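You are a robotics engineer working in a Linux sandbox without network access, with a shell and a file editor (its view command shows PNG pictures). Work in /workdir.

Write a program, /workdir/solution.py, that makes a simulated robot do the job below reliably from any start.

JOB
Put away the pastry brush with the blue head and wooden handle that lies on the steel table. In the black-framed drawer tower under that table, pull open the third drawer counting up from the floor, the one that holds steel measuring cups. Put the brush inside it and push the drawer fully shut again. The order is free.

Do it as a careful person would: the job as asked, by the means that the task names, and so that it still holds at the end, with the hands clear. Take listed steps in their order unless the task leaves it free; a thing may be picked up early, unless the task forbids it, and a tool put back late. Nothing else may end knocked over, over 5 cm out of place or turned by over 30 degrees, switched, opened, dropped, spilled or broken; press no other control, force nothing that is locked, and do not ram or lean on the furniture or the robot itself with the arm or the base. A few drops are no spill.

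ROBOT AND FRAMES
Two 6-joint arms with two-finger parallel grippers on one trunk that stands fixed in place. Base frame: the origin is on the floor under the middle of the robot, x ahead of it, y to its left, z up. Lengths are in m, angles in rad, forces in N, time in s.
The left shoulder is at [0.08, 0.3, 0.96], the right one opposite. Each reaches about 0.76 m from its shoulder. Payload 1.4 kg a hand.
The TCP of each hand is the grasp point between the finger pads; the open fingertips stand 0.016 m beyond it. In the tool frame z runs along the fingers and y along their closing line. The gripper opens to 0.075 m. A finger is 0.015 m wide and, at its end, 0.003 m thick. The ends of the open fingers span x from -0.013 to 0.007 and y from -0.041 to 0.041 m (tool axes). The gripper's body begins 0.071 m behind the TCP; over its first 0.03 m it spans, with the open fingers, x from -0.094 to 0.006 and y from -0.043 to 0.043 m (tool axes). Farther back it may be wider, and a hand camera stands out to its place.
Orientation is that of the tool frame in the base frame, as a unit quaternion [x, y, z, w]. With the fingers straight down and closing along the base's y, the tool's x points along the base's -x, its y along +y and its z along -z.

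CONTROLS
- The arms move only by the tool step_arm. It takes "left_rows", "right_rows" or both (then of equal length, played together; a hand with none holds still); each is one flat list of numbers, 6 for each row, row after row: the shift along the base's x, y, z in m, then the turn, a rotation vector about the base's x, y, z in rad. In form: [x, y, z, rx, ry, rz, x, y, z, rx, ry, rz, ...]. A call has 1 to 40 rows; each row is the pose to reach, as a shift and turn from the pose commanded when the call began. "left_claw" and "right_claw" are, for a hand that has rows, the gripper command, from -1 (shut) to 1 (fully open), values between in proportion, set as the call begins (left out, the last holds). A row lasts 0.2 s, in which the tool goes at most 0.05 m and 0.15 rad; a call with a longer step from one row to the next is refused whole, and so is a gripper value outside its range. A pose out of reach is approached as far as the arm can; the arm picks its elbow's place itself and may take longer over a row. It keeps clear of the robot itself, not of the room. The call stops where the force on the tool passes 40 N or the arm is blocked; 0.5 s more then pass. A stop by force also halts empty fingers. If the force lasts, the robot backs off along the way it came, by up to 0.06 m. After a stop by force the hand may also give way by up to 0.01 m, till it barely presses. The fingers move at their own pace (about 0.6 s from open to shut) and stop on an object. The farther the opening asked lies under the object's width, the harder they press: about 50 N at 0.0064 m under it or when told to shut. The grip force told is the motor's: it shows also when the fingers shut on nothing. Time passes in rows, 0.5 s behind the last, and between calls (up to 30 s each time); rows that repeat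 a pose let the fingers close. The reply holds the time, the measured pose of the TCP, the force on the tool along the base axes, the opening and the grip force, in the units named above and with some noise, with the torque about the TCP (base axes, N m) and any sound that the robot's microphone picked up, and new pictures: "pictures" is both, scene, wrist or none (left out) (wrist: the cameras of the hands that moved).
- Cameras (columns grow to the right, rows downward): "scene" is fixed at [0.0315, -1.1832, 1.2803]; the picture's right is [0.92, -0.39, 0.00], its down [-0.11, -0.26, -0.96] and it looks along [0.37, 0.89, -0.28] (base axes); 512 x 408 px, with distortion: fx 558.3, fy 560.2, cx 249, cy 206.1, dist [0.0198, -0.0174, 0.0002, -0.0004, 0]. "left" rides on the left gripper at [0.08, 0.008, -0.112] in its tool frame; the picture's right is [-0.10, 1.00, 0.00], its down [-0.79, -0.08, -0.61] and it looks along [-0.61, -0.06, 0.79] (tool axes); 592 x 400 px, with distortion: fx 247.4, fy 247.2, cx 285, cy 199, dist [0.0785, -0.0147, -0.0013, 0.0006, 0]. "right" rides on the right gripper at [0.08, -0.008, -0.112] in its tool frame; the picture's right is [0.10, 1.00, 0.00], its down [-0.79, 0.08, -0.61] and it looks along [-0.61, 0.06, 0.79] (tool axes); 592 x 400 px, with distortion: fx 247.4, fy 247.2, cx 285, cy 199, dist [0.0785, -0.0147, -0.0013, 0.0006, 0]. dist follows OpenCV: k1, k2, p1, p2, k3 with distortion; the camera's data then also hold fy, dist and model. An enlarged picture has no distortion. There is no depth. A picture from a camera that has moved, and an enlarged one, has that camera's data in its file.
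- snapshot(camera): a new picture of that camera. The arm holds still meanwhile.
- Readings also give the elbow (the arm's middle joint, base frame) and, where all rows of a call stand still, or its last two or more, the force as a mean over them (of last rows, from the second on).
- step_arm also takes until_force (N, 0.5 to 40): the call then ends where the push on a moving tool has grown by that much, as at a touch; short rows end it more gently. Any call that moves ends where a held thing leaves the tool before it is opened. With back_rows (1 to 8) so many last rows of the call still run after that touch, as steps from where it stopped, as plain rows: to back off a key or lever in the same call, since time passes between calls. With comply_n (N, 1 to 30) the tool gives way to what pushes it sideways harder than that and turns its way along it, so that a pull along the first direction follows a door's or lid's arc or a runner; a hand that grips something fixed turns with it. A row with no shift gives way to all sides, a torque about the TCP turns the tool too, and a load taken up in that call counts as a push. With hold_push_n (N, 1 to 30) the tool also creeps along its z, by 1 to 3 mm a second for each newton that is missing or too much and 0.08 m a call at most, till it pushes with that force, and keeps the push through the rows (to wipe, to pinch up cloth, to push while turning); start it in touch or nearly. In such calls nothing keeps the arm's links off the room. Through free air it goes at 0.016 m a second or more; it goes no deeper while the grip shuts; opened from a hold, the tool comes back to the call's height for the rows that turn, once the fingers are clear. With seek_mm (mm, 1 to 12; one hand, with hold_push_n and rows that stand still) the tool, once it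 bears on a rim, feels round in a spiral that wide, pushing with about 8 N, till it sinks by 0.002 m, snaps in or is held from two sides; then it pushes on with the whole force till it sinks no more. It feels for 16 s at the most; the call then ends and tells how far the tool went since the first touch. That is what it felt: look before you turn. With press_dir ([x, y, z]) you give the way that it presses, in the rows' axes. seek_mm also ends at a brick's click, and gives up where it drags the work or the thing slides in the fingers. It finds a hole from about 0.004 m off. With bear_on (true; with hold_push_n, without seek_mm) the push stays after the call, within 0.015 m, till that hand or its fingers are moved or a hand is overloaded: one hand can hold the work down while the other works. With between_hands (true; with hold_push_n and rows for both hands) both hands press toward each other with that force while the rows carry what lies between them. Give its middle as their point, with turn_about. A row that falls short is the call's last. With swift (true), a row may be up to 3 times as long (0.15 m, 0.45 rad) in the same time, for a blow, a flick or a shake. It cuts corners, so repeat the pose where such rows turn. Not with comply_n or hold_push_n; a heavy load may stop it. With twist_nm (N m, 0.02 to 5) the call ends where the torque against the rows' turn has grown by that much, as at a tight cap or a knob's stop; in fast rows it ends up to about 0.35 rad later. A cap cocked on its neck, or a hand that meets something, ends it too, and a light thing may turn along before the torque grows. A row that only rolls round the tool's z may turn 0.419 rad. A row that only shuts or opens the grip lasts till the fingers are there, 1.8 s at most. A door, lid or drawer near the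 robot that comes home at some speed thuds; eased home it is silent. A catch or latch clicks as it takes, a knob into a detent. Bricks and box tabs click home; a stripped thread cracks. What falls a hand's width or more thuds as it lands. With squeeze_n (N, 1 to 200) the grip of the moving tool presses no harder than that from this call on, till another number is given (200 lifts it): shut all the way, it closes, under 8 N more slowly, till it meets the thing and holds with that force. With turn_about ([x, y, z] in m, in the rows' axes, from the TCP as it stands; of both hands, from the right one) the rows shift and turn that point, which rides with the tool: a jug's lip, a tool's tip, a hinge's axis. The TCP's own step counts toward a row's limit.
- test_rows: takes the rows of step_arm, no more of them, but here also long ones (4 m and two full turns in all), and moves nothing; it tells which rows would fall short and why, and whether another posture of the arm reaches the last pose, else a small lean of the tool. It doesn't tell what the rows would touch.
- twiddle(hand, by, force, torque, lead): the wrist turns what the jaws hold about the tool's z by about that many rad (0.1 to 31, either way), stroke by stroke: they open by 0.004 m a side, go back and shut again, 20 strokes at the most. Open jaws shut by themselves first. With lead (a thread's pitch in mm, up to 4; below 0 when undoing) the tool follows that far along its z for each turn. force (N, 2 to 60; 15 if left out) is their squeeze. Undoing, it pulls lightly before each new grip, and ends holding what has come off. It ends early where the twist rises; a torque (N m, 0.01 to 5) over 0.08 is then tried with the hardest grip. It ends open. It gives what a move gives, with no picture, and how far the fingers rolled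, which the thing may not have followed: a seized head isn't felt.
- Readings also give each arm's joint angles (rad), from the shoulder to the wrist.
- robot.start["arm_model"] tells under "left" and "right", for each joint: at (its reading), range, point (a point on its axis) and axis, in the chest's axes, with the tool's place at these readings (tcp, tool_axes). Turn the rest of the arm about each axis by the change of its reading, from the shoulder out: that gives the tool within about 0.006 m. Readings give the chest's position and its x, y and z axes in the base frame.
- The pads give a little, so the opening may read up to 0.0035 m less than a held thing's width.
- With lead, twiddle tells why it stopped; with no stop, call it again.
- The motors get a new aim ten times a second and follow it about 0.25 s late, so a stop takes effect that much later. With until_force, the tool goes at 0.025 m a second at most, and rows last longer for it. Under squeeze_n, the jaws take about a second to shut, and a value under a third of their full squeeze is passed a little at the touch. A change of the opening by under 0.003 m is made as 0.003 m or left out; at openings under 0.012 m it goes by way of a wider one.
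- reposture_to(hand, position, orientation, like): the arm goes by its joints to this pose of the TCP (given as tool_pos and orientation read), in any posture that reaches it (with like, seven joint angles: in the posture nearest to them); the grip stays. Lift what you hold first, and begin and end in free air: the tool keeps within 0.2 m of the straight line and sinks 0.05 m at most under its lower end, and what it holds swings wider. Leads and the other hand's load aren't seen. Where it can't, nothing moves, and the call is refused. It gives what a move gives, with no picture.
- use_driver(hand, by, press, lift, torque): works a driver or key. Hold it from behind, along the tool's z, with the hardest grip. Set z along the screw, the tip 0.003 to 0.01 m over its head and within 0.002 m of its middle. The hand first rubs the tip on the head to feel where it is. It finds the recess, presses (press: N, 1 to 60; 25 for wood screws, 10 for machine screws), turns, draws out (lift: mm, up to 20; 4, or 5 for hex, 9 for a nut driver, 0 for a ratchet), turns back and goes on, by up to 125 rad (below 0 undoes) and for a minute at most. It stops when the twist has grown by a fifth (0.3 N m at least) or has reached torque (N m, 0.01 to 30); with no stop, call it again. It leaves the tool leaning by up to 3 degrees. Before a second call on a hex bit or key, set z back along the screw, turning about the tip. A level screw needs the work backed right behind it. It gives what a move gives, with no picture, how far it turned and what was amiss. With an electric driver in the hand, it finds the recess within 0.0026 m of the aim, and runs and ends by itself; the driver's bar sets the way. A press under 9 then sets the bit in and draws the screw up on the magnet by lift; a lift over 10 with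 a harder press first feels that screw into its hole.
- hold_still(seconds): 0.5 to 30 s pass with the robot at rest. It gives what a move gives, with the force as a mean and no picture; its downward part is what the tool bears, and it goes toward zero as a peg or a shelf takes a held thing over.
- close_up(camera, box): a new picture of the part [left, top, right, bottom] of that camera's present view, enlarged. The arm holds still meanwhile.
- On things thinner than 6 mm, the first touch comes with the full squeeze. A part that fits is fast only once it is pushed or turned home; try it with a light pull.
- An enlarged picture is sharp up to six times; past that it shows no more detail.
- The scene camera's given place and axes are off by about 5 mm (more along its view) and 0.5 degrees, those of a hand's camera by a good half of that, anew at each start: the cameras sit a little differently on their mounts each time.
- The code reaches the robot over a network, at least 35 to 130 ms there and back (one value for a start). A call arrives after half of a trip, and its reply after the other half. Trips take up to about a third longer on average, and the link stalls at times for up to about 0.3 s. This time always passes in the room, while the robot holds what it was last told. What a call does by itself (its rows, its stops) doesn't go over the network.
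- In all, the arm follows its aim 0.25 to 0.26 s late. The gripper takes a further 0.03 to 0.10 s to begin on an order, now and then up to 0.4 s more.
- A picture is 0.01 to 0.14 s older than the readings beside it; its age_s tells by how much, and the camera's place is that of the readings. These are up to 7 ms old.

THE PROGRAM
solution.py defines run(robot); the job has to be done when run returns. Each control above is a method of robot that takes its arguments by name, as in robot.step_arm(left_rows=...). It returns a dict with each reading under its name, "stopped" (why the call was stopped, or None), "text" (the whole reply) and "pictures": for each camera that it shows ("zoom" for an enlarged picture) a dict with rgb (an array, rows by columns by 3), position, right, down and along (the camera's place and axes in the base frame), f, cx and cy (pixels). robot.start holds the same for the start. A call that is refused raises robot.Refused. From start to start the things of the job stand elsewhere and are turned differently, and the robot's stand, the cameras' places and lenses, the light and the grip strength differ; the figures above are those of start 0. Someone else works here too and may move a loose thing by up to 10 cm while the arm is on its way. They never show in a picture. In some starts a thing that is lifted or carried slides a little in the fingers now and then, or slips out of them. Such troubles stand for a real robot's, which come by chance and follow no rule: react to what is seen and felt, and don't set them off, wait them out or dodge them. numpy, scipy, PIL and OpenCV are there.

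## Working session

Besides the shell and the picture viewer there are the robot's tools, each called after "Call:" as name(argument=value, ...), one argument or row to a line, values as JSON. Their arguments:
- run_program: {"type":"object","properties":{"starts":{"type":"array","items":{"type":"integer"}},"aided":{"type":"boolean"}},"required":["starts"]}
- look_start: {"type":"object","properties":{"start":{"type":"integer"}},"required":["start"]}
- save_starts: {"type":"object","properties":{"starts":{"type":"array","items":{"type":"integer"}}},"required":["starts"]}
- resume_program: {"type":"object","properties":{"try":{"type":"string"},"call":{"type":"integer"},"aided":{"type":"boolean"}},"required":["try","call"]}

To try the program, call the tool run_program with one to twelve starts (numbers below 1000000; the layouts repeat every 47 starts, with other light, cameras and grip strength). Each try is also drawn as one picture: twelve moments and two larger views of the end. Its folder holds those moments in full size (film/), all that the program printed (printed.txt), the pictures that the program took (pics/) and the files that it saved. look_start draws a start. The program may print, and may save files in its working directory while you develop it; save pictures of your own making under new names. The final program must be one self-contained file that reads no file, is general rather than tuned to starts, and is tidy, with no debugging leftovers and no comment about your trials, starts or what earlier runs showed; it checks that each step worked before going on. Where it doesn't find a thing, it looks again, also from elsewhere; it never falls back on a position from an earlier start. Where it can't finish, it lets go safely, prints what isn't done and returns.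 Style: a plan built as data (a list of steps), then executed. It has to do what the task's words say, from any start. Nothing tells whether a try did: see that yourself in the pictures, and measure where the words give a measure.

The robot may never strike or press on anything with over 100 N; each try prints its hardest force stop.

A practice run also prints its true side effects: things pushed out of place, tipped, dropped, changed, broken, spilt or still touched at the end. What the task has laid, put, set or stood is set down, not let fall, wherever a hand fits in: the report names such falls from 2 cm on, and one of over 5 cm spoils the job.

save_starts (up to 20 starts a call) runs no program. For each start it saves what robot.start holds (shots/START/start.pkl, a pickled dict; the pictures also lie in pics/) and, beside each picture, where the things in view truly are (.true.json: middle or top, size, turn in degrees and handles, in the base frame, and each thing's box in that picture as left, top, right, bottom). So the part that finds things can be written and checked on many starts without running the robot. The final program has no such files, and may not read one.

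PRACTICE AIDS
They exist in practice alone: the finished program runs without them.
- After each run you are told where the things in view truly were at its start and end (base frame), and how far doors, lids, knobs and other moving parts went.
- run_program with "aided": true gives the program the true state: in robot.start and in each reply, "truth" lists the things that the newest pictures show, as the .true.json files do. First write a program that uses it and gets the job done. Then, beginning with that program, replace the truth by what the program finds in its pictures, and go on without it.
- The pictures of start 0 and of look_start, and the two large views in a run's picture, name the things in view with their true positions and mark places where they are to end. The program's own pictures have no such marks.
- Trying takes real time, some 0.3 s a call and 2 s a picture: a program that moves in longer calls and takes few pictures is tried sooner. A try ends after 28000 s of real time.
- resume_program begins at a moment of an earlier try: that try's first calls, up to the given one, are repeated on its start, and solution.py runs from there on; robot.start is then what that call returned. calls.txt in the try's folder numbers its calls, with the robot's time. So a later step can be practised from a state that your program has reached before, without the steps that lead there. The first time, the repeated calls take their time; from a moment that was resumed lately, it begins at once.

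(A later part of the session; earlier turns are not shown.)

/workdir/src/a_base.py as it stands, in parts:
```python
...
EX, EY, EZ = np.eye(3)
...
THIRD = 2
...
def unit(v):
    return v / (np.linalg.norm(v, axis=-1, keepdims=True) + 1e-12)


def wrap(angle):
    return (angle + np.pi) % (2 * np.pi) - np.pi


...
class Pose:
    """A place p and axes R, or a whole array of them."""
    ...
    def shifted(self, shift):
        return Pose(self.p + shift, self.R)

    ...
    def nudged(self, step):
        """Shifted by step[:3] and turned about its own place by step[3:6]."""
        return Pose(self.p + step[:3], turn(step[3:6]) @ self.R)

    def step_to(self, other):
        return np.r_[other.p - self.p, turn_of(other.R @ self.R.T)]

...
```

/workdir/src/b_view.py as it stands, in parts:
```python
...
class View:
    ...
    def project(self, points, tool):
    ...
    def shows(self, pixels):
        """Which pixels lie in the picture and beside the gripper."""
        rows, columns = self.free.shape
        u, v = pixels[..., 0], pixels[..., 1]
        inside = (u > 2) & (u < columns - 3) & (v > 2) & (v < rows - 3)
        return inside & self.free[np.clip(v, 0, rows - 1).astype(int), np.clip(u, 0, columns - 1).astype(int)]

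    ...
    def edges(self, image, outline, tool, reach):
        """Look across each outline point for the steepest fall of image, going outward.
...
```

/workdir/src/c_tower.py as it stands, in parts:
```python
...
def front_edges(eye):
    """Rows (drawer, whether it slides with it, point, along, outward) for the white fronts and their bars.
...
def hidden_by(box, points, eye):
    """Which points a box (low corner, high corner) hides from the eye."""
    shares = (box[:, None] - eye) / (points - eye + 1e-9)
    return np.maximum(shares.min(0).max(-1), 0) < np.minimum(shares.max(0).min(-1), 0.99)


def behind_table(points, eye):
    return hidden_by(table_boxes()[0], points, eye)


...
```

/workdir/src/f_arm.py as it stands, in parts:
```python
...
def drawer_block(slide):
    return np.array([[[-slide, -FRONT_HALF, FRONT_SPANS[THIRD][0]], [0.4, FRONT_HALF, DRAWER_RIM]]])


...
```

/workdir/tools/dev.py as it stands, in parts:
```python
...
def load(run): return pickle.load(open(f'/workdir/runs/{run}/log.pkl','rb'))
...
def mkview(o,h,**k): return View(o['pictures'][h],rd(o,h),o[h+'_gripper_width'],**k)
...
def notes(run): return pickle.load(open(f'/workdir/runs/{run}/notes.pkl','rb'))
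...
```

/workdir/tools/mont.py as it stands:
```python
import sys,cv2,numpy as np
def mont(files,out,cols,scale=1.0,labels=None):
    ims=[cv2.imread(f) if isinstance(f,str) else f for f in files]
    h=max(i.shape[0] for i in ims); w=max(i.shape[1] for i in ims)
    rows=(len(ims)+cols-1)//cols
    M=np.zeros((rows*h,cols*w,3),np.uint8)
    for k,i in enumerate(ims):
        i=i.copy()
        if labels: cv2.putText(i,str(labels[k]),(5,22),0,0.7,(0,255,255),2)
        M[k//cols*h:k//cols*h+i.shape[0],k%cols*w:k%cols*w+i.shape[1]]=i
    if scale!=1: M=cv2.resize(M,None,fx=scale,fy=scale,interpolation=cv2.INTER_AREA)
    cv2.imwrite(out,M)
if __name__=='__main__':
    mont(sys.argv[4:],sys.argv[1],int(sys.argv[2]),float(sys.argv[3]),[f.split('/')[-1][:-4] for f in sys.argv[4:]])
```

```bash
cd /workdir/tools; cat > dviews.py <<'E'
from dev import *
import os
def dviews():
    if os.path.exists('dv2.pkl'): return pickle.load(open('dv2.pkl','rb'))
    out=[]
    for d in sorted(glob.glob('/workdir/runs/01[3-9]*')+glob.glob('/workdir/runs/0[2-9]*')):
        r=d.split('/')[-1]
        if not os.path.exists(d+'/notes.pkl'): continue
        L=load(r); k=0; N=notes(r); held={n['i'] for n in N if n['tag']=='held'}
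        for n in N:
            if n['tag']=='tower' and n.get('fslide',0)>0.2 and n['share']>=0.6:
                o=L[n['i']][2]; k+=1
                if k>7: break
                tr=[t['now'] for t in o.get('truth',[]) if t['name']=='third tower drawer']
                if not tr: continue
                n['true']=tr[0]; n['held']=n['i'] in held
                out.append((r,n,{'pictures':{n['hand']:o['pictures'][n['hand']]},**{a:b for a,b in o.items() if a.startswith(n['hand']) or a=='truth'}}))
    pickle.dump(out,open('dv2.pkl','wb')); return out
E
cat > ba4.py <<'E'
from dviews import *
from scipy.optimize import least_squares
from scipy.sparse import lil_matrix
V=[(r,n,mkview(o,n['hand'])) for r,n,o in dviews()]; print(len(V))
names='rim half_top bottom half_bot r_vert r_bot r_rim x_top x_bot cup_r_top cup_r_bot'.split()
S0=np.array([0.615,0.153,0.5145,0.153,0.004,0.004,0.001,0,0,0.039,0.037])
def dedges(eye,slide,S):
    rim,ht,bot,hb,rv_,rb,rr,xt,xb,c1,c0=S
    e=eye+slide*EX; rows=[]
    low,high=np.array([0,-0.153,0.5145]),np.array([slide,0.153,0.615])
    faces=[(-EX,low),(EY,high),(-EY,low),(EZ,high),(-EZ,low)]
    for (a,oa),(b,ob) in combinations(faces,2):
        al=np.abs(np.cross(a,b))
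        if al.any() and ((e-oa)@a>0)!=((e-ob)@b>0):
            c=np.abs(a)*oa+np.abs(b)*ob
            for s in np.arange(low@al+0.02,high@al-0.02,0.012):
                p=c+s*al; w=(p[2]-0.5145)/0.1005
                p=np.array([p[0]+(xb+(xt-xb)*w)*(al[0]==0),p[1]*((hb+(ht-hb)*w)/0.153 if al[1]==0 else 1),bot+(rim-bot)*w])
                nn=unit(np.cross(al,p-e)); nn*=np.sign(nn@(a+b))
                r=rv_ if al[2] else (rr if w>0.5 else rb)
                rows.append((*(p+r*(nn-a-b)),*al,*nn,0 if al[2] else (1 if w>0.5 else 2)))
    for cx,cy in ((0.104,0.054),(0.124,-0.0776)):
        for t in np.linspace(0,2*np.pi,16,endpoint=False):
            d=np.array([np.cos(t),np.sin(t),0]); c=np.array([cx,cy,0]); near=d@(e-c)>0.039
            p=c+(c0*d+0.518*EZ if near else c1*d+0.571*EZ)
            if abs(wrap(t-0.15))>0.4 and not hidden_by(np.array([[-0.001,-0.153,0.51],[0.006,0.153,0.615]]),p[None],e)[0]: rows.append((*p,*np.cross(EZ,d),*-d,3))
    rows=np.array(rows); rows[:,0]-=slide; return rows
def outline(v,t,sl,S,eye):
    rows=front_edges(eye); rows=rows[(rows[:,0]!=THIRD)&~hidden_by(drawer_block(sl)[0],rows[:,2:5],eye)&(rows[:,2]>-0.01)]
    rows=np.vstack([np.c_[rows[:,2:],np.full(len(rows),4)],dedges(eye,sl,S)]); return rows
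T=[Pose(*n['fit']).shifted((n['fslide']-n['true'])*EX*(not n['held'])) for r,n,v in V]; S=S0.copy()
for reach in (12,8,5,4,3,3):
    D=[]
    for (r,n,v),t in zip(V,T):
        eye=(t@v.mount).p; rows=outline(v,t,n['true'],S,eye); f,nn,h=v.edges(v.grey,(rows[:,:3],rows[:,3:6],rows[:,6:9]),t,reach)
        ex=~behind_table(rows[:,:3],eye)&v.shows(v.project(rows[:,:3],t)); u=ex&(h>0.12*np.percentile(v.grey,97))&v.shows(f)
        J=np.stack([(outline(v,t,n['true'],S+1e-5*e,eye)[u,:3]-rows[u,:3])/1e-5 for e in np.eye(len(S))],-1)
        D.append((rows[u,:3],J,f[u],nn[u],rows[u,9],rows[ex,9]))
    def res(x,split=False):
        out=[np.sum((v.project(P+J@x[:len(S)],t.nudged(x[len(S)+6*i:][:6]))-f)*nn,1) for i,((r,n,v),t,(P,J,f,nn,_,_)) in enumerate(zip(V,T,D))]
        return out if split else np.concatenate(out+[(S+x[:len(S)]-S0)/0.01,x[len(S):]/0.05])
    N=len(S)+6*len(V); m=len(res(np.zeros(N))); sp=lil_matrix((m,N),dtype=int); k=0
    for i,d in enumerate(D): sp[k:k+len(d[0]),:len(S)]=1; sp[k:k+len(d[0]),len(S)+6*i:len(S)+6*i+6]=1; k+=len(d[0])
    for j in range(N): sp[k+j,j]=1
    x=least_squares(res,np.zeros(N),jac_sparsity=sp,loss='cauchy',f_scale=max(0.7,reach/4),x_scale=0.01,max_nfev=25).x
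    R=np.concatenate(res(x,True)); K=np.concatenate([d[4] for d in D]); E=np.concatenate([d[5] for d in D])
    S=S+x[:len(S)]; T=[t.nudged(x[len(S)+6*i:][:6]) for i,t in enumerate(T)]
    print(reach,dict(zip(names,S.round(4).tolist())),[(k,int((E==k).sum()),round((np.abs(R[K==k])<1.5).sum()/max((E==k).sum(),1),2)) for k in range(5)])
pickle.dump([(t.p,t.R) for t in T],open('dv_poses.pkl','wb'))
for (r,n,v),t in zip(V,T): print(r,n['i'],n['held'],'%.4f %.4f'%(n['fslide'],n['true']),Pose(*n['fit']).step_to(t)*np.repeat([1000,57.3],3))
E
time python ba4.py
```

```text
73
12 {'rim': 0.6146, 'half_top': 0.1534, 'bottom': 0.5137, 'half_bot': 0.152, 'r_vert': 0.0048, 'r_bot': 0.0035, 'r_rim': -0.001, 'x_top': -0.0013, 'x_bot': -0.0017, 'cup_r_top': 0.0375, 'cup_r_bot': 0.0332} [(0, 450, np.float64(0.64)), (1, 2241, np.float64(0.83)), (2, 510, np.float64(0.64)), (3, 1793, np.float64(0.56)), (4, 1918, np.float64(0.86))]
8 {'rim': 0.6148, 'half_top': 0.1532, 'bottom': 0.5135, 'half_bot': 0.1515, 'r_vert': 0.0053, 'r_bot': 0.0035, 'r_rim': -0.0013, 'x_top': -0.0015, 'x_bot': -0.0017, 'cup_r_top': 0.0377, 'cup_r_bot': 0.0333} [(0, 431, np.float64(0.67)), (1, 2252, np.float64(0.83)), (2, 452, np.float64(0.71)), (3, 1850, np.float64(0.61)), (4, 1919, np.float64(0.88))]
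5 {'rim': 0.6148, 'half_top': 0.1531, 'bottom': 0.5136, 'half_bot': 0.1514, 'r_vert': 0.0055, 'r_bot': 0.0035, 'r_rim': -0.0018, 'x_top': -0.0016, 'x_bot': -0.0019, 'cup_r_top': 0.0378, 'cup_r_bot': 0.0335} [(0, 431, np.float64(0.68)), (1, 2253, np.float64(0.84)), (2, 448, np.float64(0.71)), (3, 1851, np.float64(0.62)), (4, 1927, np.float64(0.88))]
4 {'rim': 0.6149, 'half_top': 0.1531, 'bottom': 0.5137, 'half_bot': 0.1514, 'r_vert': 0.0056, 'r_bot': 0.0036, 'r_rim': -0.0019, 'x_top': -0.0017, 'x_bot': -0.0021, 'cup_r_top': 0.0379, 'cup_r_bot': 0.0335} [(0, 434, np.float64(0.69)), (1, 2257, np.float64(0.84)), (2, 446, np.float64(0.72)), (3, 1849, np.float64(0.65)), (4, 1927, np.float64(0.89))]
3 {'rim': 0.615, 'half_top': 0.1529, 'bottom': 0.5137, 'half_bot': 0.1515, 'r_vert': 0.0056, 'r_bot': 0.0037, 'r_rim': -0.002, 'x_top': -0.0018, 'x_bot': -0.0022, 'cup_r_top': 0.038, 'cup_r_bot': 0.0336} [(0, 433, np.float64(0.7)), (1, 2257, np.float64(0.84)), (2, 445, np.float64(0.72)), (3, 1843, np.float64(0.67)), (4, 1927, np.float64(0.9))]Traceback (most recent call last):
  File "/workdir/tools/ba4.py", line 37, in <module>
    J=np.stack([(outline(v,t,n['true'],S+1e-5*e,eye)[u,:3]-rows[u,:3])/1e-5 for e in np.eye(len(S))],-1)
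                 ~~~~~~~~~~~~~~~~~~~~~~~~~~~~~~~~~~~^^^^^^
IndexError: boolean index did not match indexed array along axis 0; size of axis is 192 but size of corresponding boolean axis is 193

real	0m39.690s
user	0m39.016s
sys	0m0.708s
```

```bash
cd /workdir; ls; wc -l src/*; cat tools/build.sh; cat src/a_base.py src/b_view.py src/c_tower.py
```

```text
__pycache__
exp1.py
exp2.py
exp3.py
exp4.py
exp5.py
exp6.py
exp7.py
exp8.py
exp9.py
old
pics
runs
shots
solution.py
src
start0
tools
view
  126 src/a_base.py
  111 src/b_view.py
  114 src/c_tower.py
   91 src/d_brush.py
   40 src/e_cups.py
  145 src/f_arm.py
  290 src/g_motion.py
  193 src/h_drawer.py
  100 src/i_grips.py
  229 src/j_fetch.py
   82 src/k_place.py
   60 src/l_plan.py
 1581 total
#!/bin/bash
# usage: build.sh [experiment file]; "final" leaves the recorder and the debug lines out
cd /workdir
if [ "$1" = final ]; then cat src/*.py | grep -v '#dbg' > solution.py; else cat src/*.py $1 tools/rec.py > solution.py; fi
python -m py_compile solution.py && wc -l solution.py
"""Put the pastry brush into the third drawer of the tower and shut the drawer.

The arms' readings are off by up to a centimetre and several degrees, so every close move
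is aimed from a hand picture: a model of the tower, the brush or the open drawer is fitted
to the picture, which tells where the hand truly is relative to that thing.

Places are given in the tower's frame: origin on the floor under the middle of its front,
x into the tower, y to its left, z up.
"""
from collections import namedtuple
from itertools import combinations, product

import cv2
import numpy as np
from scipy.ndimage import map_coordinates
from scipy.spatial.transform import Rotation

EX, EY, EZ = np.eye(3)
SIDE = {"left": 1, "right": -1}

# The furniture's measures (m).
FRONT_HALF, FRAME_HALF, FRAME_PROUD = 0.153, 0.1575, 0.004
FRONT_SPANS = [(0.049, 0.266), (0.2925, 0.488), (0.5145, 0.620), (0.6465, 0.7155), (0.7413, 0.810)]
BAR_HEIGHTS = [0.235, 0.458, 0.590, 0.685, 0.780]
BAR_OUT, BAR_RADIUS, BAR_HALF = 0.024, 0.005, 0.075
THIRD = 2
DRAWER_FLOOR, DRAWER_RIM, DRAWER_WALL = 0.518, 0.615, 0.006
TABLE_TOP, TABLE_UNDER, TABLE_FRONT, TABLE_RIGHT, TABLE_LEFT = 0.90, 0.845, -0.143, -0.325, 0.44


class Trouble(Exception):
    """A step did not work; the message says what was seen or felt."""


class Slip(Trouble):
    """The brush left this arm's fingers."""

    def __init__(self, arm):
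        super().__init__("the brush slipped out of the fingers")
        self.arm = arm


# ---------------------------------------------------------------- geometry

def turn(vector):
    return Rotation.from_rotvec(vector).as_matrix()


def turn_of(matrix):
    return Rotation.from_matrix(matrix).as_rotvec()


def euler(order, *angles):
    """Rotation matrices from intrinsic turns; the angles broadcast against each other."""
    angles = np.stack(np.broadcast_arrays(*angles), -1).astype(float)
    flat = Rotation.from_euler(order, angles.reshape(-1, len(order))).as_matrix()
    return flat.reshape(angles.shape[:-1] + (3, 3))


def unit(v):
    return v / (np.linalg.norm(v, axis=-1, keepdims=True) + 1e-12)


def wrap(angle):
    return (angle + np.pi) % (2 * np.pi) - np.pi


def grid(*axes):
    return [a.ravel() for a in np.meshgrid(*axes, indexing="ij")]


class Pose:
    """A place p and axes R, or a whole array of them."""

    def __init__(self, p, R=np.eye(3)):
        self.p, self.R = np.asarray(p, float), np.asarray(R, float)
        if self.p.shape[:-1] != self.R.shape[:-2]:
            self.p, self.R = np.broadcast_arrays(self.p[..., None], self.R)
            self.p = self.p[..., 0]

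    def __matmul__(self, other):
        return Pose(self.p + (self.R @ other.p[..., None])[..., 0], self.R @ other.R)

    def __getitem__(self, index):
        return Pose(self.p[index], self.R[index])

    def inverse(self):
        R = np.swapaxes(self.R, -1, -2)
        return Pose(-(R @ self.p[..., None])[..., 0], R)

    def place(self, points):
        return points @ np.swapaxes(self.R, -1, -2) + self.p[..., None, :]

    def shifted(self, shift):
        return Pose(self.p + shift, self.R)

    def backed(self, distance):
        return Pose(self.p - distance * self.R[..., 2], self.R)

    def nudged(self, step):
        """Shifted by step[:3] and turned about its own place by step[3:6]."""
        return Pose(self.p + step[:3], turn(step[3:6]) @ self.R)

    def step_to(self, other):
        return np.r_[other.p - self.p, turn_of(other.R @ self.R.T)]

    @property
    def yaw(self):
        return np.arctan2(self.R[..., 1, 0], self.R[..., 0, 0])


def flat_pose(x, y, z, yaw):
    return Pose(np.stack(np.broadcast_arrays(x, y, z), -1), euler("Z", yaw))


def solve(misfit, x, spread, soft, rounds=3):
    """Robust least squares; spread is how far each unknown is expected to lie from zero."""
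    x, spread = np.array(x, float), np.asarray(spread, float)
    for _ in range(rounds):
        r = misfit(x)
        J = np.stack([(misfit(x + 1e-5 * e) - r) / 1e-5 for e in np.eye(len(x))], 1)
        weight = 1 / (soft ** 2 + r ** 2)
        normal = J.T @ (J * weight[:, None]) + np.diag(spread ** -2.0)
        x -= np.linalg.solve(normal, J.T @ (weight * r) + x / spread ** 2)
    return x


# ---------------------------------------------------------------- pictures

FINGER = np.array([  # tool x, distance from the pad, tool z
    [0.007, 0, 0.016], [0.007, 0.003, 0.016], [-0.008, 0, 0.016], [-0.008, 0.003, 0.016],
    [0.004, 0, -0.058], [0.004, 0.026, -0.056], [-0.062, 0, -0.040], [-0.094, 0, -0.058],
    [-0.094, 0.026, -0.058], [0.004, 0.026, -0.071], [-0.094, 0.026, -0.071]])
RAIL = np.stack(grid([-0.094, 0.006], [-0.043, 0.043], [-0.066, -0.095]), 1)


def finger(side, opening):
    return (FINGER + [0, opening / 2, 0]) * [1, side, 1]


class View:
    """A picture, its lens, and where its camera sits on the hand."""

    def __init__(self, picture, tool, opening):
        self.rgb = np.asarray(picture["rgb"])
        self.focal = np.array([picture["f"], picture.get("fy", picture["f"])])
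        self.centre = np.array([picture["cx"], picture["cy"]])
        self.dist = np.array(picture.get("dist", np.zeros(5)), float)
        axes = np.c_[picture["right"], picture["down"], picture["along"]]
        camera = Pose(picture["position"], Rotation.from_matrix(axes).as_matrix())
        self.tool, self.opening, self.mount = tool, opening, tool.inverse() @ camera
        smooth = cv2.GaussianBlur(self.rgb.astype(np.float32), (0, 0), 0.7)
        self.grey, self.warmth = smooth.mean(2), smooth[..., 0] - smooth[..., 2]
        self.tint = cv2.GaussianBlur(self.warmth / (self.grey + 20), (0, 0), 1.0)
        self.tint -= np.median(self.tint)
        self.free = self._beside_gripper()

    def _beside_gripper(self):
        covered = np.zeros(self.grey.shape, np.uint8)
        fingers = [finger(s, self.opening) for s in (1, -1)]
        for part in fingers + [np.vstack([RAIL] + [f[-2:] for f in fingers])]:
            hull = cv2.convexHull(self.project(part, Pose(np.zeros(3))).astype(np.int32))
            cv2.fillConvexPoly(covered, hull, 1)
        return cv2.dilate(covered, cv2.getStructuringElement(cv2.MORPH_ELLIPSE, (15, 15))) == 0

    def project(self, points, tool):
        camera = tool @ self.mount
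        q = (points - camera.p) @ camera.R
        depth = np.maximum(q[..., 2], 1e-3)
        x, y = q[..., 0] / depth, q[..., 1] / depth
        r2 = np.minimum(x * x + y * y, 3.0)
        k1, k2, p1, p2, k3 = self.dist
        gain = 1 + r2 * (k1 + r2 * (k2 + r2 * k3))
        bent = np.stack([x * gain + 2 * p1 * x * y + p2 * (r2 + 2 * x * x),
                         y * gain + p1 * (r2 + 2 * y * y) + 2 * p2 * x * y], -1)
        return bent * self.focal + self.centre

    def on_level(self, pixels, tool, height):
        """Where the rays through these pixels meet a level plane (nan if they never do)."""
        camera = tool @ self.mount
        lens = np.array([[self.focal[0], 0, self.centre[0]], [0, self.focal[1], self.centre[1]], [0, 0, 1]])
        plain = cv2.undistortPoints(np.asarray(pixels, float).reshape(-1, 1, 2), lens, self.dist)[:, 0]
        rays = np.c_[plain, np.ones(len(plain))] @ camera.R.T
        length = (height - camera.p[2]) / rays[:, 2]
        return camera.p + rays * np.where(length > 0, length, np.nan)[:, None]

    def shows(self, pixels):
        """Which pixels lie in the picture and beside the gripper."""
        rows, columns = self.free.shape
        u, v = pixels[..., 0], pixels[..., 1]
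        inside = (u > 2) & (u < columns - 3) & (v > 2) & (v < rows - 3)
        return inside & self.free[np.clip(v, 0, rows - 1).astype(int), np.clip(u, 0, columns - 1).astype(int)]

    @staticmethod
    def sample(image, pixels):
        return map_coordinates(image, [pixels[..., 1], pixels[..., 0]], order=1, mode="nearest")

    def edges(self, image, outline, tool, reach):
        """Look across each outline point for the steepest fall of image, going outward.

        An outline is (points, directions along it, directions outward). Gives the pixels
        found, the outward normals in the picture and the height of each fall.
        """
        points, along, outward = outline
        at = self.project(points, tool)
        tangent = unit(self.project(points + 1e-4 * along, tool) - at)
        normal = np.c_[-tangent[:, 1], tangent[:, 0]]
        normal *= np.sign(np.sum(normal * (self.project(points + 1e-4 * outward, tool) - at), 1))[:, None]
        steps = np.arange(-reach - 1, reach + 1.01, 0.25)
        values = self.sample(image, at[:, None] + steps[:, None] * normal[:, None])
        fall = values[:, :-8] - values[:, 8:]
        best = np.argmax(fall * (1 - 0.3 * (steps[4:-4] / reach) ** 2), 1)
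        height = fall[np.arange(len(at)), best] * (best > 0) * (best < fall.shape[1] - 1)
        return at + steps[best + 4][:, None] * normal, normal, height


def track(view, image, model, x, spread, reaches, least):
    """Fit unknowns x so that an outline lies on the picture's edges.

    model(x) gives (tool pose, outline, which points should show). Gives the fitted x and,
    for each point, whether it should show and whether it lies on an edge.
    """
    for reach in reaches:
        tool, outline, open_to_view = model(x)
        found, normal, height = view.edges(image, outline, tool, reach)
        expected = open_to_view & view.shows(view.project(outline[0], tool))
        used = expected & (height > least) & view.shows(found)

        def misfit(y):
            moved_tool, moved, _ = model(y)
            return np.sum((view.project(moved[0][used], moved_tool) - found[used]) * normal[used], 1)

        x = solve(misfit, x, spread, max(0.8, reach / 3), 2)
    fits = used.copy()
    fits[used] = np.abs(misfit(x)) < 1.5
    return x, expected, fits


# ---------------------------------------------------------------- the tower

# The tool's true pose, how far the third drawer stands out, and the number and share of edge points that fit.
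TowerFit = namedtuple("TowerFit", "tool slide count share")


def front_edges(eye):
    """Rows (drawer, whether it slides with it, point, along, outward) for the white fronts and their bars.

    Above a front and on its near side the white reaches to the black frame.
    """
    rows = []
    for k, (low, high) in enumerate(FRONT_SPANS):
        for y in np.linspace(-0.135, 0.135, 19):
            rows += [(k, 1, 0, y, low, *EY, *-EZ), (k, 0, 0, y, high, *EY, *EZ)]
        for side in (1, -1):
            near = side * eye[1] > FRONT_HALF
            x, y = (-FRAME_PROUD, side * FRAME_HALF) if near else (0, side * FRONT_HALF)
            rows += [(k, not near, x, y, z, *EZ, *side * EY) for z in np.arange(low + 0.015, high - 0.012, 0.012)]
            bar = np.array([-BAR_OUT, 0, BAR_HEIGHTS[k]])
            across = side * unit(np.cross(EY, bar - eye))
            rows += [(k, 1, *(bar + BAR_RADIUS * across + y * EY), *EY, *-across)
                     for y in np.linspace(-0.055, 0.055, 9)]
    return np.array(rows, float)


def drawer_edges(eye, slide):
    """The same rows for the silhouette of the third drawer where it stands out of the tower."""
    low, high = drawer_block(0)[0]
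    high[0] = slide
    faces = [(-EX, low), (EY, high), (-EY, low), (EZ, high), (-EZ, low)]
    rows = []
    for (a, on_a), (b, on_b) in combinations(faces, 2):
        along = np.abs(np.cross(a, b))
        if along.any() and ((eye + slide * EX - on_a) @ a > 0) != ((eye + slide * EX - on_b) @ b > 0):
            corner = np.abs(a) * on_a + np.abs(b) * on_b
            rows += [(THIRD, 1, *(corner + s * along), *along, *(a + b))
                     for s in np.arange(low @ along + 0.02, high @ along - 0.02, 0.012)]
    return np.array(rows, float).reshape(-1, 11)


def hidden_by(box, points, eye):
    """Which points a box (low corner, high corner) hides from the eye."""
    shares = (box[:, None] - eye) / (points - eye + 1e-9)
    return np.maximum(shares.min(0).max(-1), 0) < np.minimum(shares.max(0).min(-1), 0.99)


def behind_table(points, eye):
    return hidden_by(table_boxes()[0], points, eye)


def fit_tower(view, guess, slide, spread, reaches):
    """Refine a guess of the tool's pose and the drawer's slide; spread is for those seven numbers."""
    eye = (guess @ view.mount).p
    rows = front_edges(eye)
    if slide > 0.05:
        rows = rows[(rows[:, 0] != THIRD) & ~hidden_by(drawer_block(slide)[0], rows[:, 2:5], eye)]
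        rows = np.vstack([rows, drawer_edges(eye, slide)])
    points, along, outward = rows[:, 2:5], rows[:, 5:8], rows[:, 8:]
    pulled = np.outer((rows[:, 0] == THIRD) * rows[:, 1], -EX)
    shown = ~behind_table(points + slide * pulled, eye)
    is_bar = points[:, 0] < -0.01
    least = np.where(is_bar, 0.05, 0.12) * np.percentile(view.grey, 97)

    def model(x):
        return guess.nudged(x), (points + (slide + x[6]) * pulled, along, outward), shown

    x, expected, fits = track(view, view.grey, model, np.zeros(7), spread, reaches, least)
    count = fits[~is_bar].sum()
    return TowerFit(guess.nudged(x), slide + x[6], count, count / max(expected[~is_bar].sum(), 1))


def bright_quadrangles(view):
    """The corners of bright four-sided patches that lie wholly in view."""
    found = []
    for share in (0.45, 0.6, 0.75):
        bright = (view.grey > share * np.percentile(view.grey, 99)).astype(np.uint8)
        for contour in cv2.findContours(bright, cv2.RETR_EXTERNAL, cv2.CHAIN_APPROX_SIMPLE)[0]:
            hull = cv2.convexHull(contour)
            corners = cv2.approxPolyDP(hull, 0.025 * cv2.arcLength(hull, True), True)[:, 0].astype(float)
            if (len(corners) == 4 and cv2.contourArea(contour) > max(300, 0.75 * cv2.contourArea(hull))
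                    and view.shows(corners).all()
                    and all(np.linalg.norm(corners.mean(0) - c.mean(0)) > 4 for c in found)):
                found.append(corners)
    return found


def search_tower(view):
    """Try each bright patch as each drawer front; gives a list of the best fit, if there is one."""
    fits = []
    for corners in bright_quadrangles(view):
        for low, high in FRONT_SPANS:
            front = np.array([[0, FRONT_HALF, low], [0, -FRONT_HALF, low],
                              [0, -FRONT_HALF, high], [0, FRONT_HALF, high]])
            for pixels in (np.roll(c, k, 0) for c in (corners, corners[::-1]) for k in range(4)):
                rough = view.on_level(pixels, view.tool, front[:, 2])
                across = (rough[0] + rough[3] - rough[1] - rough[2]) / 2
                if not (across[1] > 0.05 and 0.2 < np.linalg.norm(across) < 0.45
                        and np.linalg.norm((rough[0] + rough[1] - rough[2] - rough[3])[:2]) < 0.2):
                    continue
                middle = rough.mean(0)
                start = flat_pose(*middle[:2], 0, np.arctan2(-across[0], across[1])).inverse() @ view.tool
                x = solve(lambda x: (view.project(front, start.nudged(x)) - pixels).ravel(),
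                          np.zeros(6), [0.2, 0.2, 0.01, 0.05, 0.05, 0.5], 2.0, 6)
                if np.abs(view.project(front, start.nudged(x)) - pixels).max() > 6:
                    continue
                fit = fit_tower(view, start.nudged(x), 0, [0.05, 0.05, 0.01, 0.05, 0.05, 0.1, 1e-4],
                                (8, 6, 4, 3, 2))
                tilt, rise = np.linalg.norm(fit.tool.R[2] - view.tool.R[2]), fit.tool.p[2] - view.tool.p[2]
                if fit.count > 70 and fit.share > 0.55 and tilt < 0.2 and abs(rise) < 0.04:
                    fits.append(fit)
    return sorted(fits, key=lambda fit: fit.count)[-1:]
```

```bash
cd /workdir; cat src/d_brush.py src/e_cups.py
```

```text
# ---------------------------------------------------------------- the brush
# Its own frame lies under its middle, x toward the head.

BRUSH_END, FERRULE, HEAD_HALF, BRUSH_HEIGHT = 0.103, 0.044, 0.018, 0.011
HANDLE_PROFILE = ([-0.095, -0.04, -0.01, 0.015, FERRULE], [0.0087, 0.0083, 0.0087, 0.010, 0.0125])
BRUSH_REACHES = (14, 10, 7, 5, 3, 2)   # pixels


def brush_half_width(x):
    return np.where(x > FERRULE, HEAD_HALF, np.interp(x, *HANDLE_PROFILE))


def brush_balls():
    x = np.linspace(-0.095, 0.088, 13)
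    return np.c_[x, 0 * x, 0 * x + BRUSH_HEIGHT / 2, brush_half_width(x + 0.01)]


def brush_outline(eye):
    """The brush's silhouette from the eye; outward is where the picture turns from warm to blue."""
    rows = []   # x, y, direction out of the brush, half height, edge radius, 1 for wood and -1 for blue
    for side in (1, -1):
        rows += [(x, side * brush_half_width(x), 0, side, 0.0045, 0.003, 1) for x in np.linspace(-0.092, 0.036, 17)]
        rows += [(x, side * HEAD_HALF, 0, side, 0.005, 0.0015, -1) for x in np.linspace(0.05, 0.096, 8)]
    rows += [(BRUSH_END, y, 1, 0, 0.0045, 0.001, -1) for y in np.linspace(-0.012, 0.012, 6)]
    rows += [(-0.0943 - 0.0087 * np.cos(a), 0.0087 * np.sin(a), -np.cos(a), np.sin(a), 0.0045, 0.003, 1)
             for a in np.linspace(-0.8, 0.8, 5)]
    x, y, out_x, out_y, half, radius, colour = np.array(rows, float).T
    middle, out = np.c_[x, y, 0 * x + BRUSH_HEIGHT / 2], np.c_[out_x, out_y, 0 * x]
    along = np.cross(EZ, out)
    normal = unit(np.cross(along, middle - eye))
    normal *= np.sign(np.sum(normal * out, 1))[:, None]
    points = middle + np.outer((half - radius) * np.sign(normal[:, 2]), EZ) + radius[:, None] * (normal - out)
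    joint = np.array([[FERRULE, y, 0.0103] for y in np.linspace(-0.007, 0.007, 5)])
    return (np.vstack([points, joint]), np.vstack([along, np.tile(EY, (5, 1))]),
            np.vstack([normal * colour[:, None], np.tile(EX, (5, 1))]))


def brush_match(view, tool, poses):
    """For each pose, how much warmer the handle and how much bluer the head look than what is around them.

    A part that is out of view counts as faintly seen.
    """
    def tint(x, y):
        pixels = view.project(poses.place(np.c_[x, y, 0 * x + 0.008]), tool)
        shown = view.shows(pixels)
        total = np.sum(np.clip(view.sample(view.tint, pixels), -0.5, 0.5) * shown, -1)
        return total / np.maximum(shown.sum(-1), len(x) / 3), shown.mean(-1)

    score = 1
    for stations, half, end, colour in ((np.linspace(-0.096, 0.035, 12), 0.003, -0.112, 1),
                                        (np.linspace(0.052, 0.094, 6), 0.009, 0.115, -1)):
        inside, seen = tint(*grid(stations, [-half, half]))
        around, _ = tint(*np.hstack([grid(stations, [-0.025 - half, 0.025 + half]), grid([end], [-half, 0, half])]))
        score = score * np.maximum(colour * (inside - around * (seen > 0)) + 0.1 * np.maximum(1 - 3 * seen, 0), 0)
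    return np.sqrt(score)


def fit_brush(view, tool, guess, spread):
    """The brush's pose refined on the picture's colour edges, the points that fit and their share."""
    outline = brush_outline((guess.inverse() @ tool @ view.mount).p)
    x, expected, fits = track(view, view.warmth, lambda x: (guess.nudged(x).inverse() @ tool, outline, True),
                              np.zeros(6), spread, BRUSH_REACHES, 7)
    return guess.nudged(x), fits.sum(), fits.sum() / max(expected.sum(), 1)


def search_brush(view, tool, level, area, last=None):
    """The pose of the brush lying at this level within an area (low and high corner), or None.

    Each blue patch is tried as its head, and so are the poses near its last one.
    """
    blue = cv2.morphologyEx(((view.tint < -0.17) & view.free).astype(np.uint8), cv2.MORPH_OPEN, np.ones((3, 3)))
    _, _, sizes, middles = cv2.connectedComponentsWithStats(blue)
    patches = view.on_level(np.nan_to_num(middles), tool, level + 0.008)[:, :2]
    heads = [patches[k] for k in np.argsort(-sizes[:, cv2.CC_STAT_AREA])
             if k and np.all((patches[k] > area[0] - 0.1) & (patches[k] < area[1] + 0.1))]
    dx, dy, yaw = grid(np.linspace(-0.018, 0.018, 7), np.linspace(-0.018, 0.018, 7), np.radians(np.arange(0, 360, 4)))
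    groups = [flat_pose(x + dx, y + dy, level, yaw) @ Pose(-0.073 * EX) for x, y in heads[:6]]
    if last is not None:
        near = np.linspace(-0.03, 0.03, 13)
        groups.append(flat_pose(*last.p[:2], level, last.yaw) @ flat_pose(*grid(near, near, [0], 8 * near)))
    guesses = []
    for poses in groups:
        scores = brush_match(view, tool, poses) * np.all((poses.p[:, :2] > area[0]) & (poses.p[:, :2] < area[1]), 1)
        guesses.append((scores.max(), poses[np.argmax(scores)]))
    for score, guess in sorted(guesses, key=lambda guess: -guess[0]):
        if score > 0.15:
            pose, count, share = fit_brush(view, tool, guess, [0.02, 0.02, 0.005, 0.012, 0.012, 0.2])
            if share > 0.55 and count * share > 13:
                return pose
    return None

# ---------------------------------------------------------------- the measuring cups

CUP_RADIUS, CUP_TOP = 0.039, 0.57
CUP_HANDLE, CUP_HANDLE_HALF = np.linspace(0.05, 0.095, 4), 0.008


def find_cups(view, tool, slide):
    """The cups that stand dark on the open drawer's floor, and their handles, as circles (x, y, radius)."""
    def brightness(places, height):
        pixels = view.project(np.stack([places.real, places.imag, 0 * places.real + height], -1), tool)
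        return np.where(view.shows(pixels), view.sample(view.grey, pixels), np.nan)

    def darkness(radius):
        ring = middles[:, None] + radius * np.exp(1j * np.linspace(0, 2 * np.pi, 16, endpoint=False))
        shade = 1 - np.maximum(brightness(ring, DRAWER_FLOOR), brightness(ring, CUP_TOP)) / white
        return np.clip(shade / 0.25 - 0.2, 0, 1)

    x, y = grid(np.arange(0.044, slide, 0.002) - slide, np.arange(-0.108, 0.109, 0.002))
    middles = x + 1j * y
    white = np.percentile(np.nan_to_num(brightness(middles, DRAWER_FLOOR)), 80) + 1
    scores = np.nansum(darkness(CUP_RADIUS - 0.006) - darkness(CUP_RADIUS + 0.004), 1) / 16
    scores[np.nansum(darkness(CUP_RADIUS / 2), 1) < 10] = 0
    ways = np.exp(1j * np.radians(np.arange(0, 360, 3)))[:, None]
    cups = []
    while scores.max() > 0.55:
        cup = np.mean(middles[(scores > scores.max() - 0.03) & (np.abs(middles - middles[np.argmax(scores)]) < 0.01)])
        scores[np.abs(middles - cup) < 1.9 * CUP_RADIUS] = 0
        left, on, right = (brightness(cup + ways * (CUP_HANDLE + 2j * k * CUP_HANDLE_HALF), CUP_TOP) for k in (1, 0, -1))
        handle = cup + ways[np.argmax(np.nansum(np.fmin(left, right) - on, 1))] * CUP_HANDLE
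        cups.append([(cup.real, cup.imag, CUP_RADIUS)] + [(p.real, p.imag, CUP_HANDLE_HALF) for p in handle])
    return cups


def cup_distance(balls, circles):
    """The least gap between any ball and the cups."""
    beside = np.linalg.norm(balls[..., None, :2] - circles[:, :2], axis=-1) - circles[:, 2]
    beside, above = beside.min(-1), balls[..., 2] - CUP_TOP
    distance = np.hypot(np.maximum(beside, 0), np.maximum(above, 0)) + np.minimum(np.maximum(beside, above), 0)
    return (distance - balls[..., 3]).min(-1)
```

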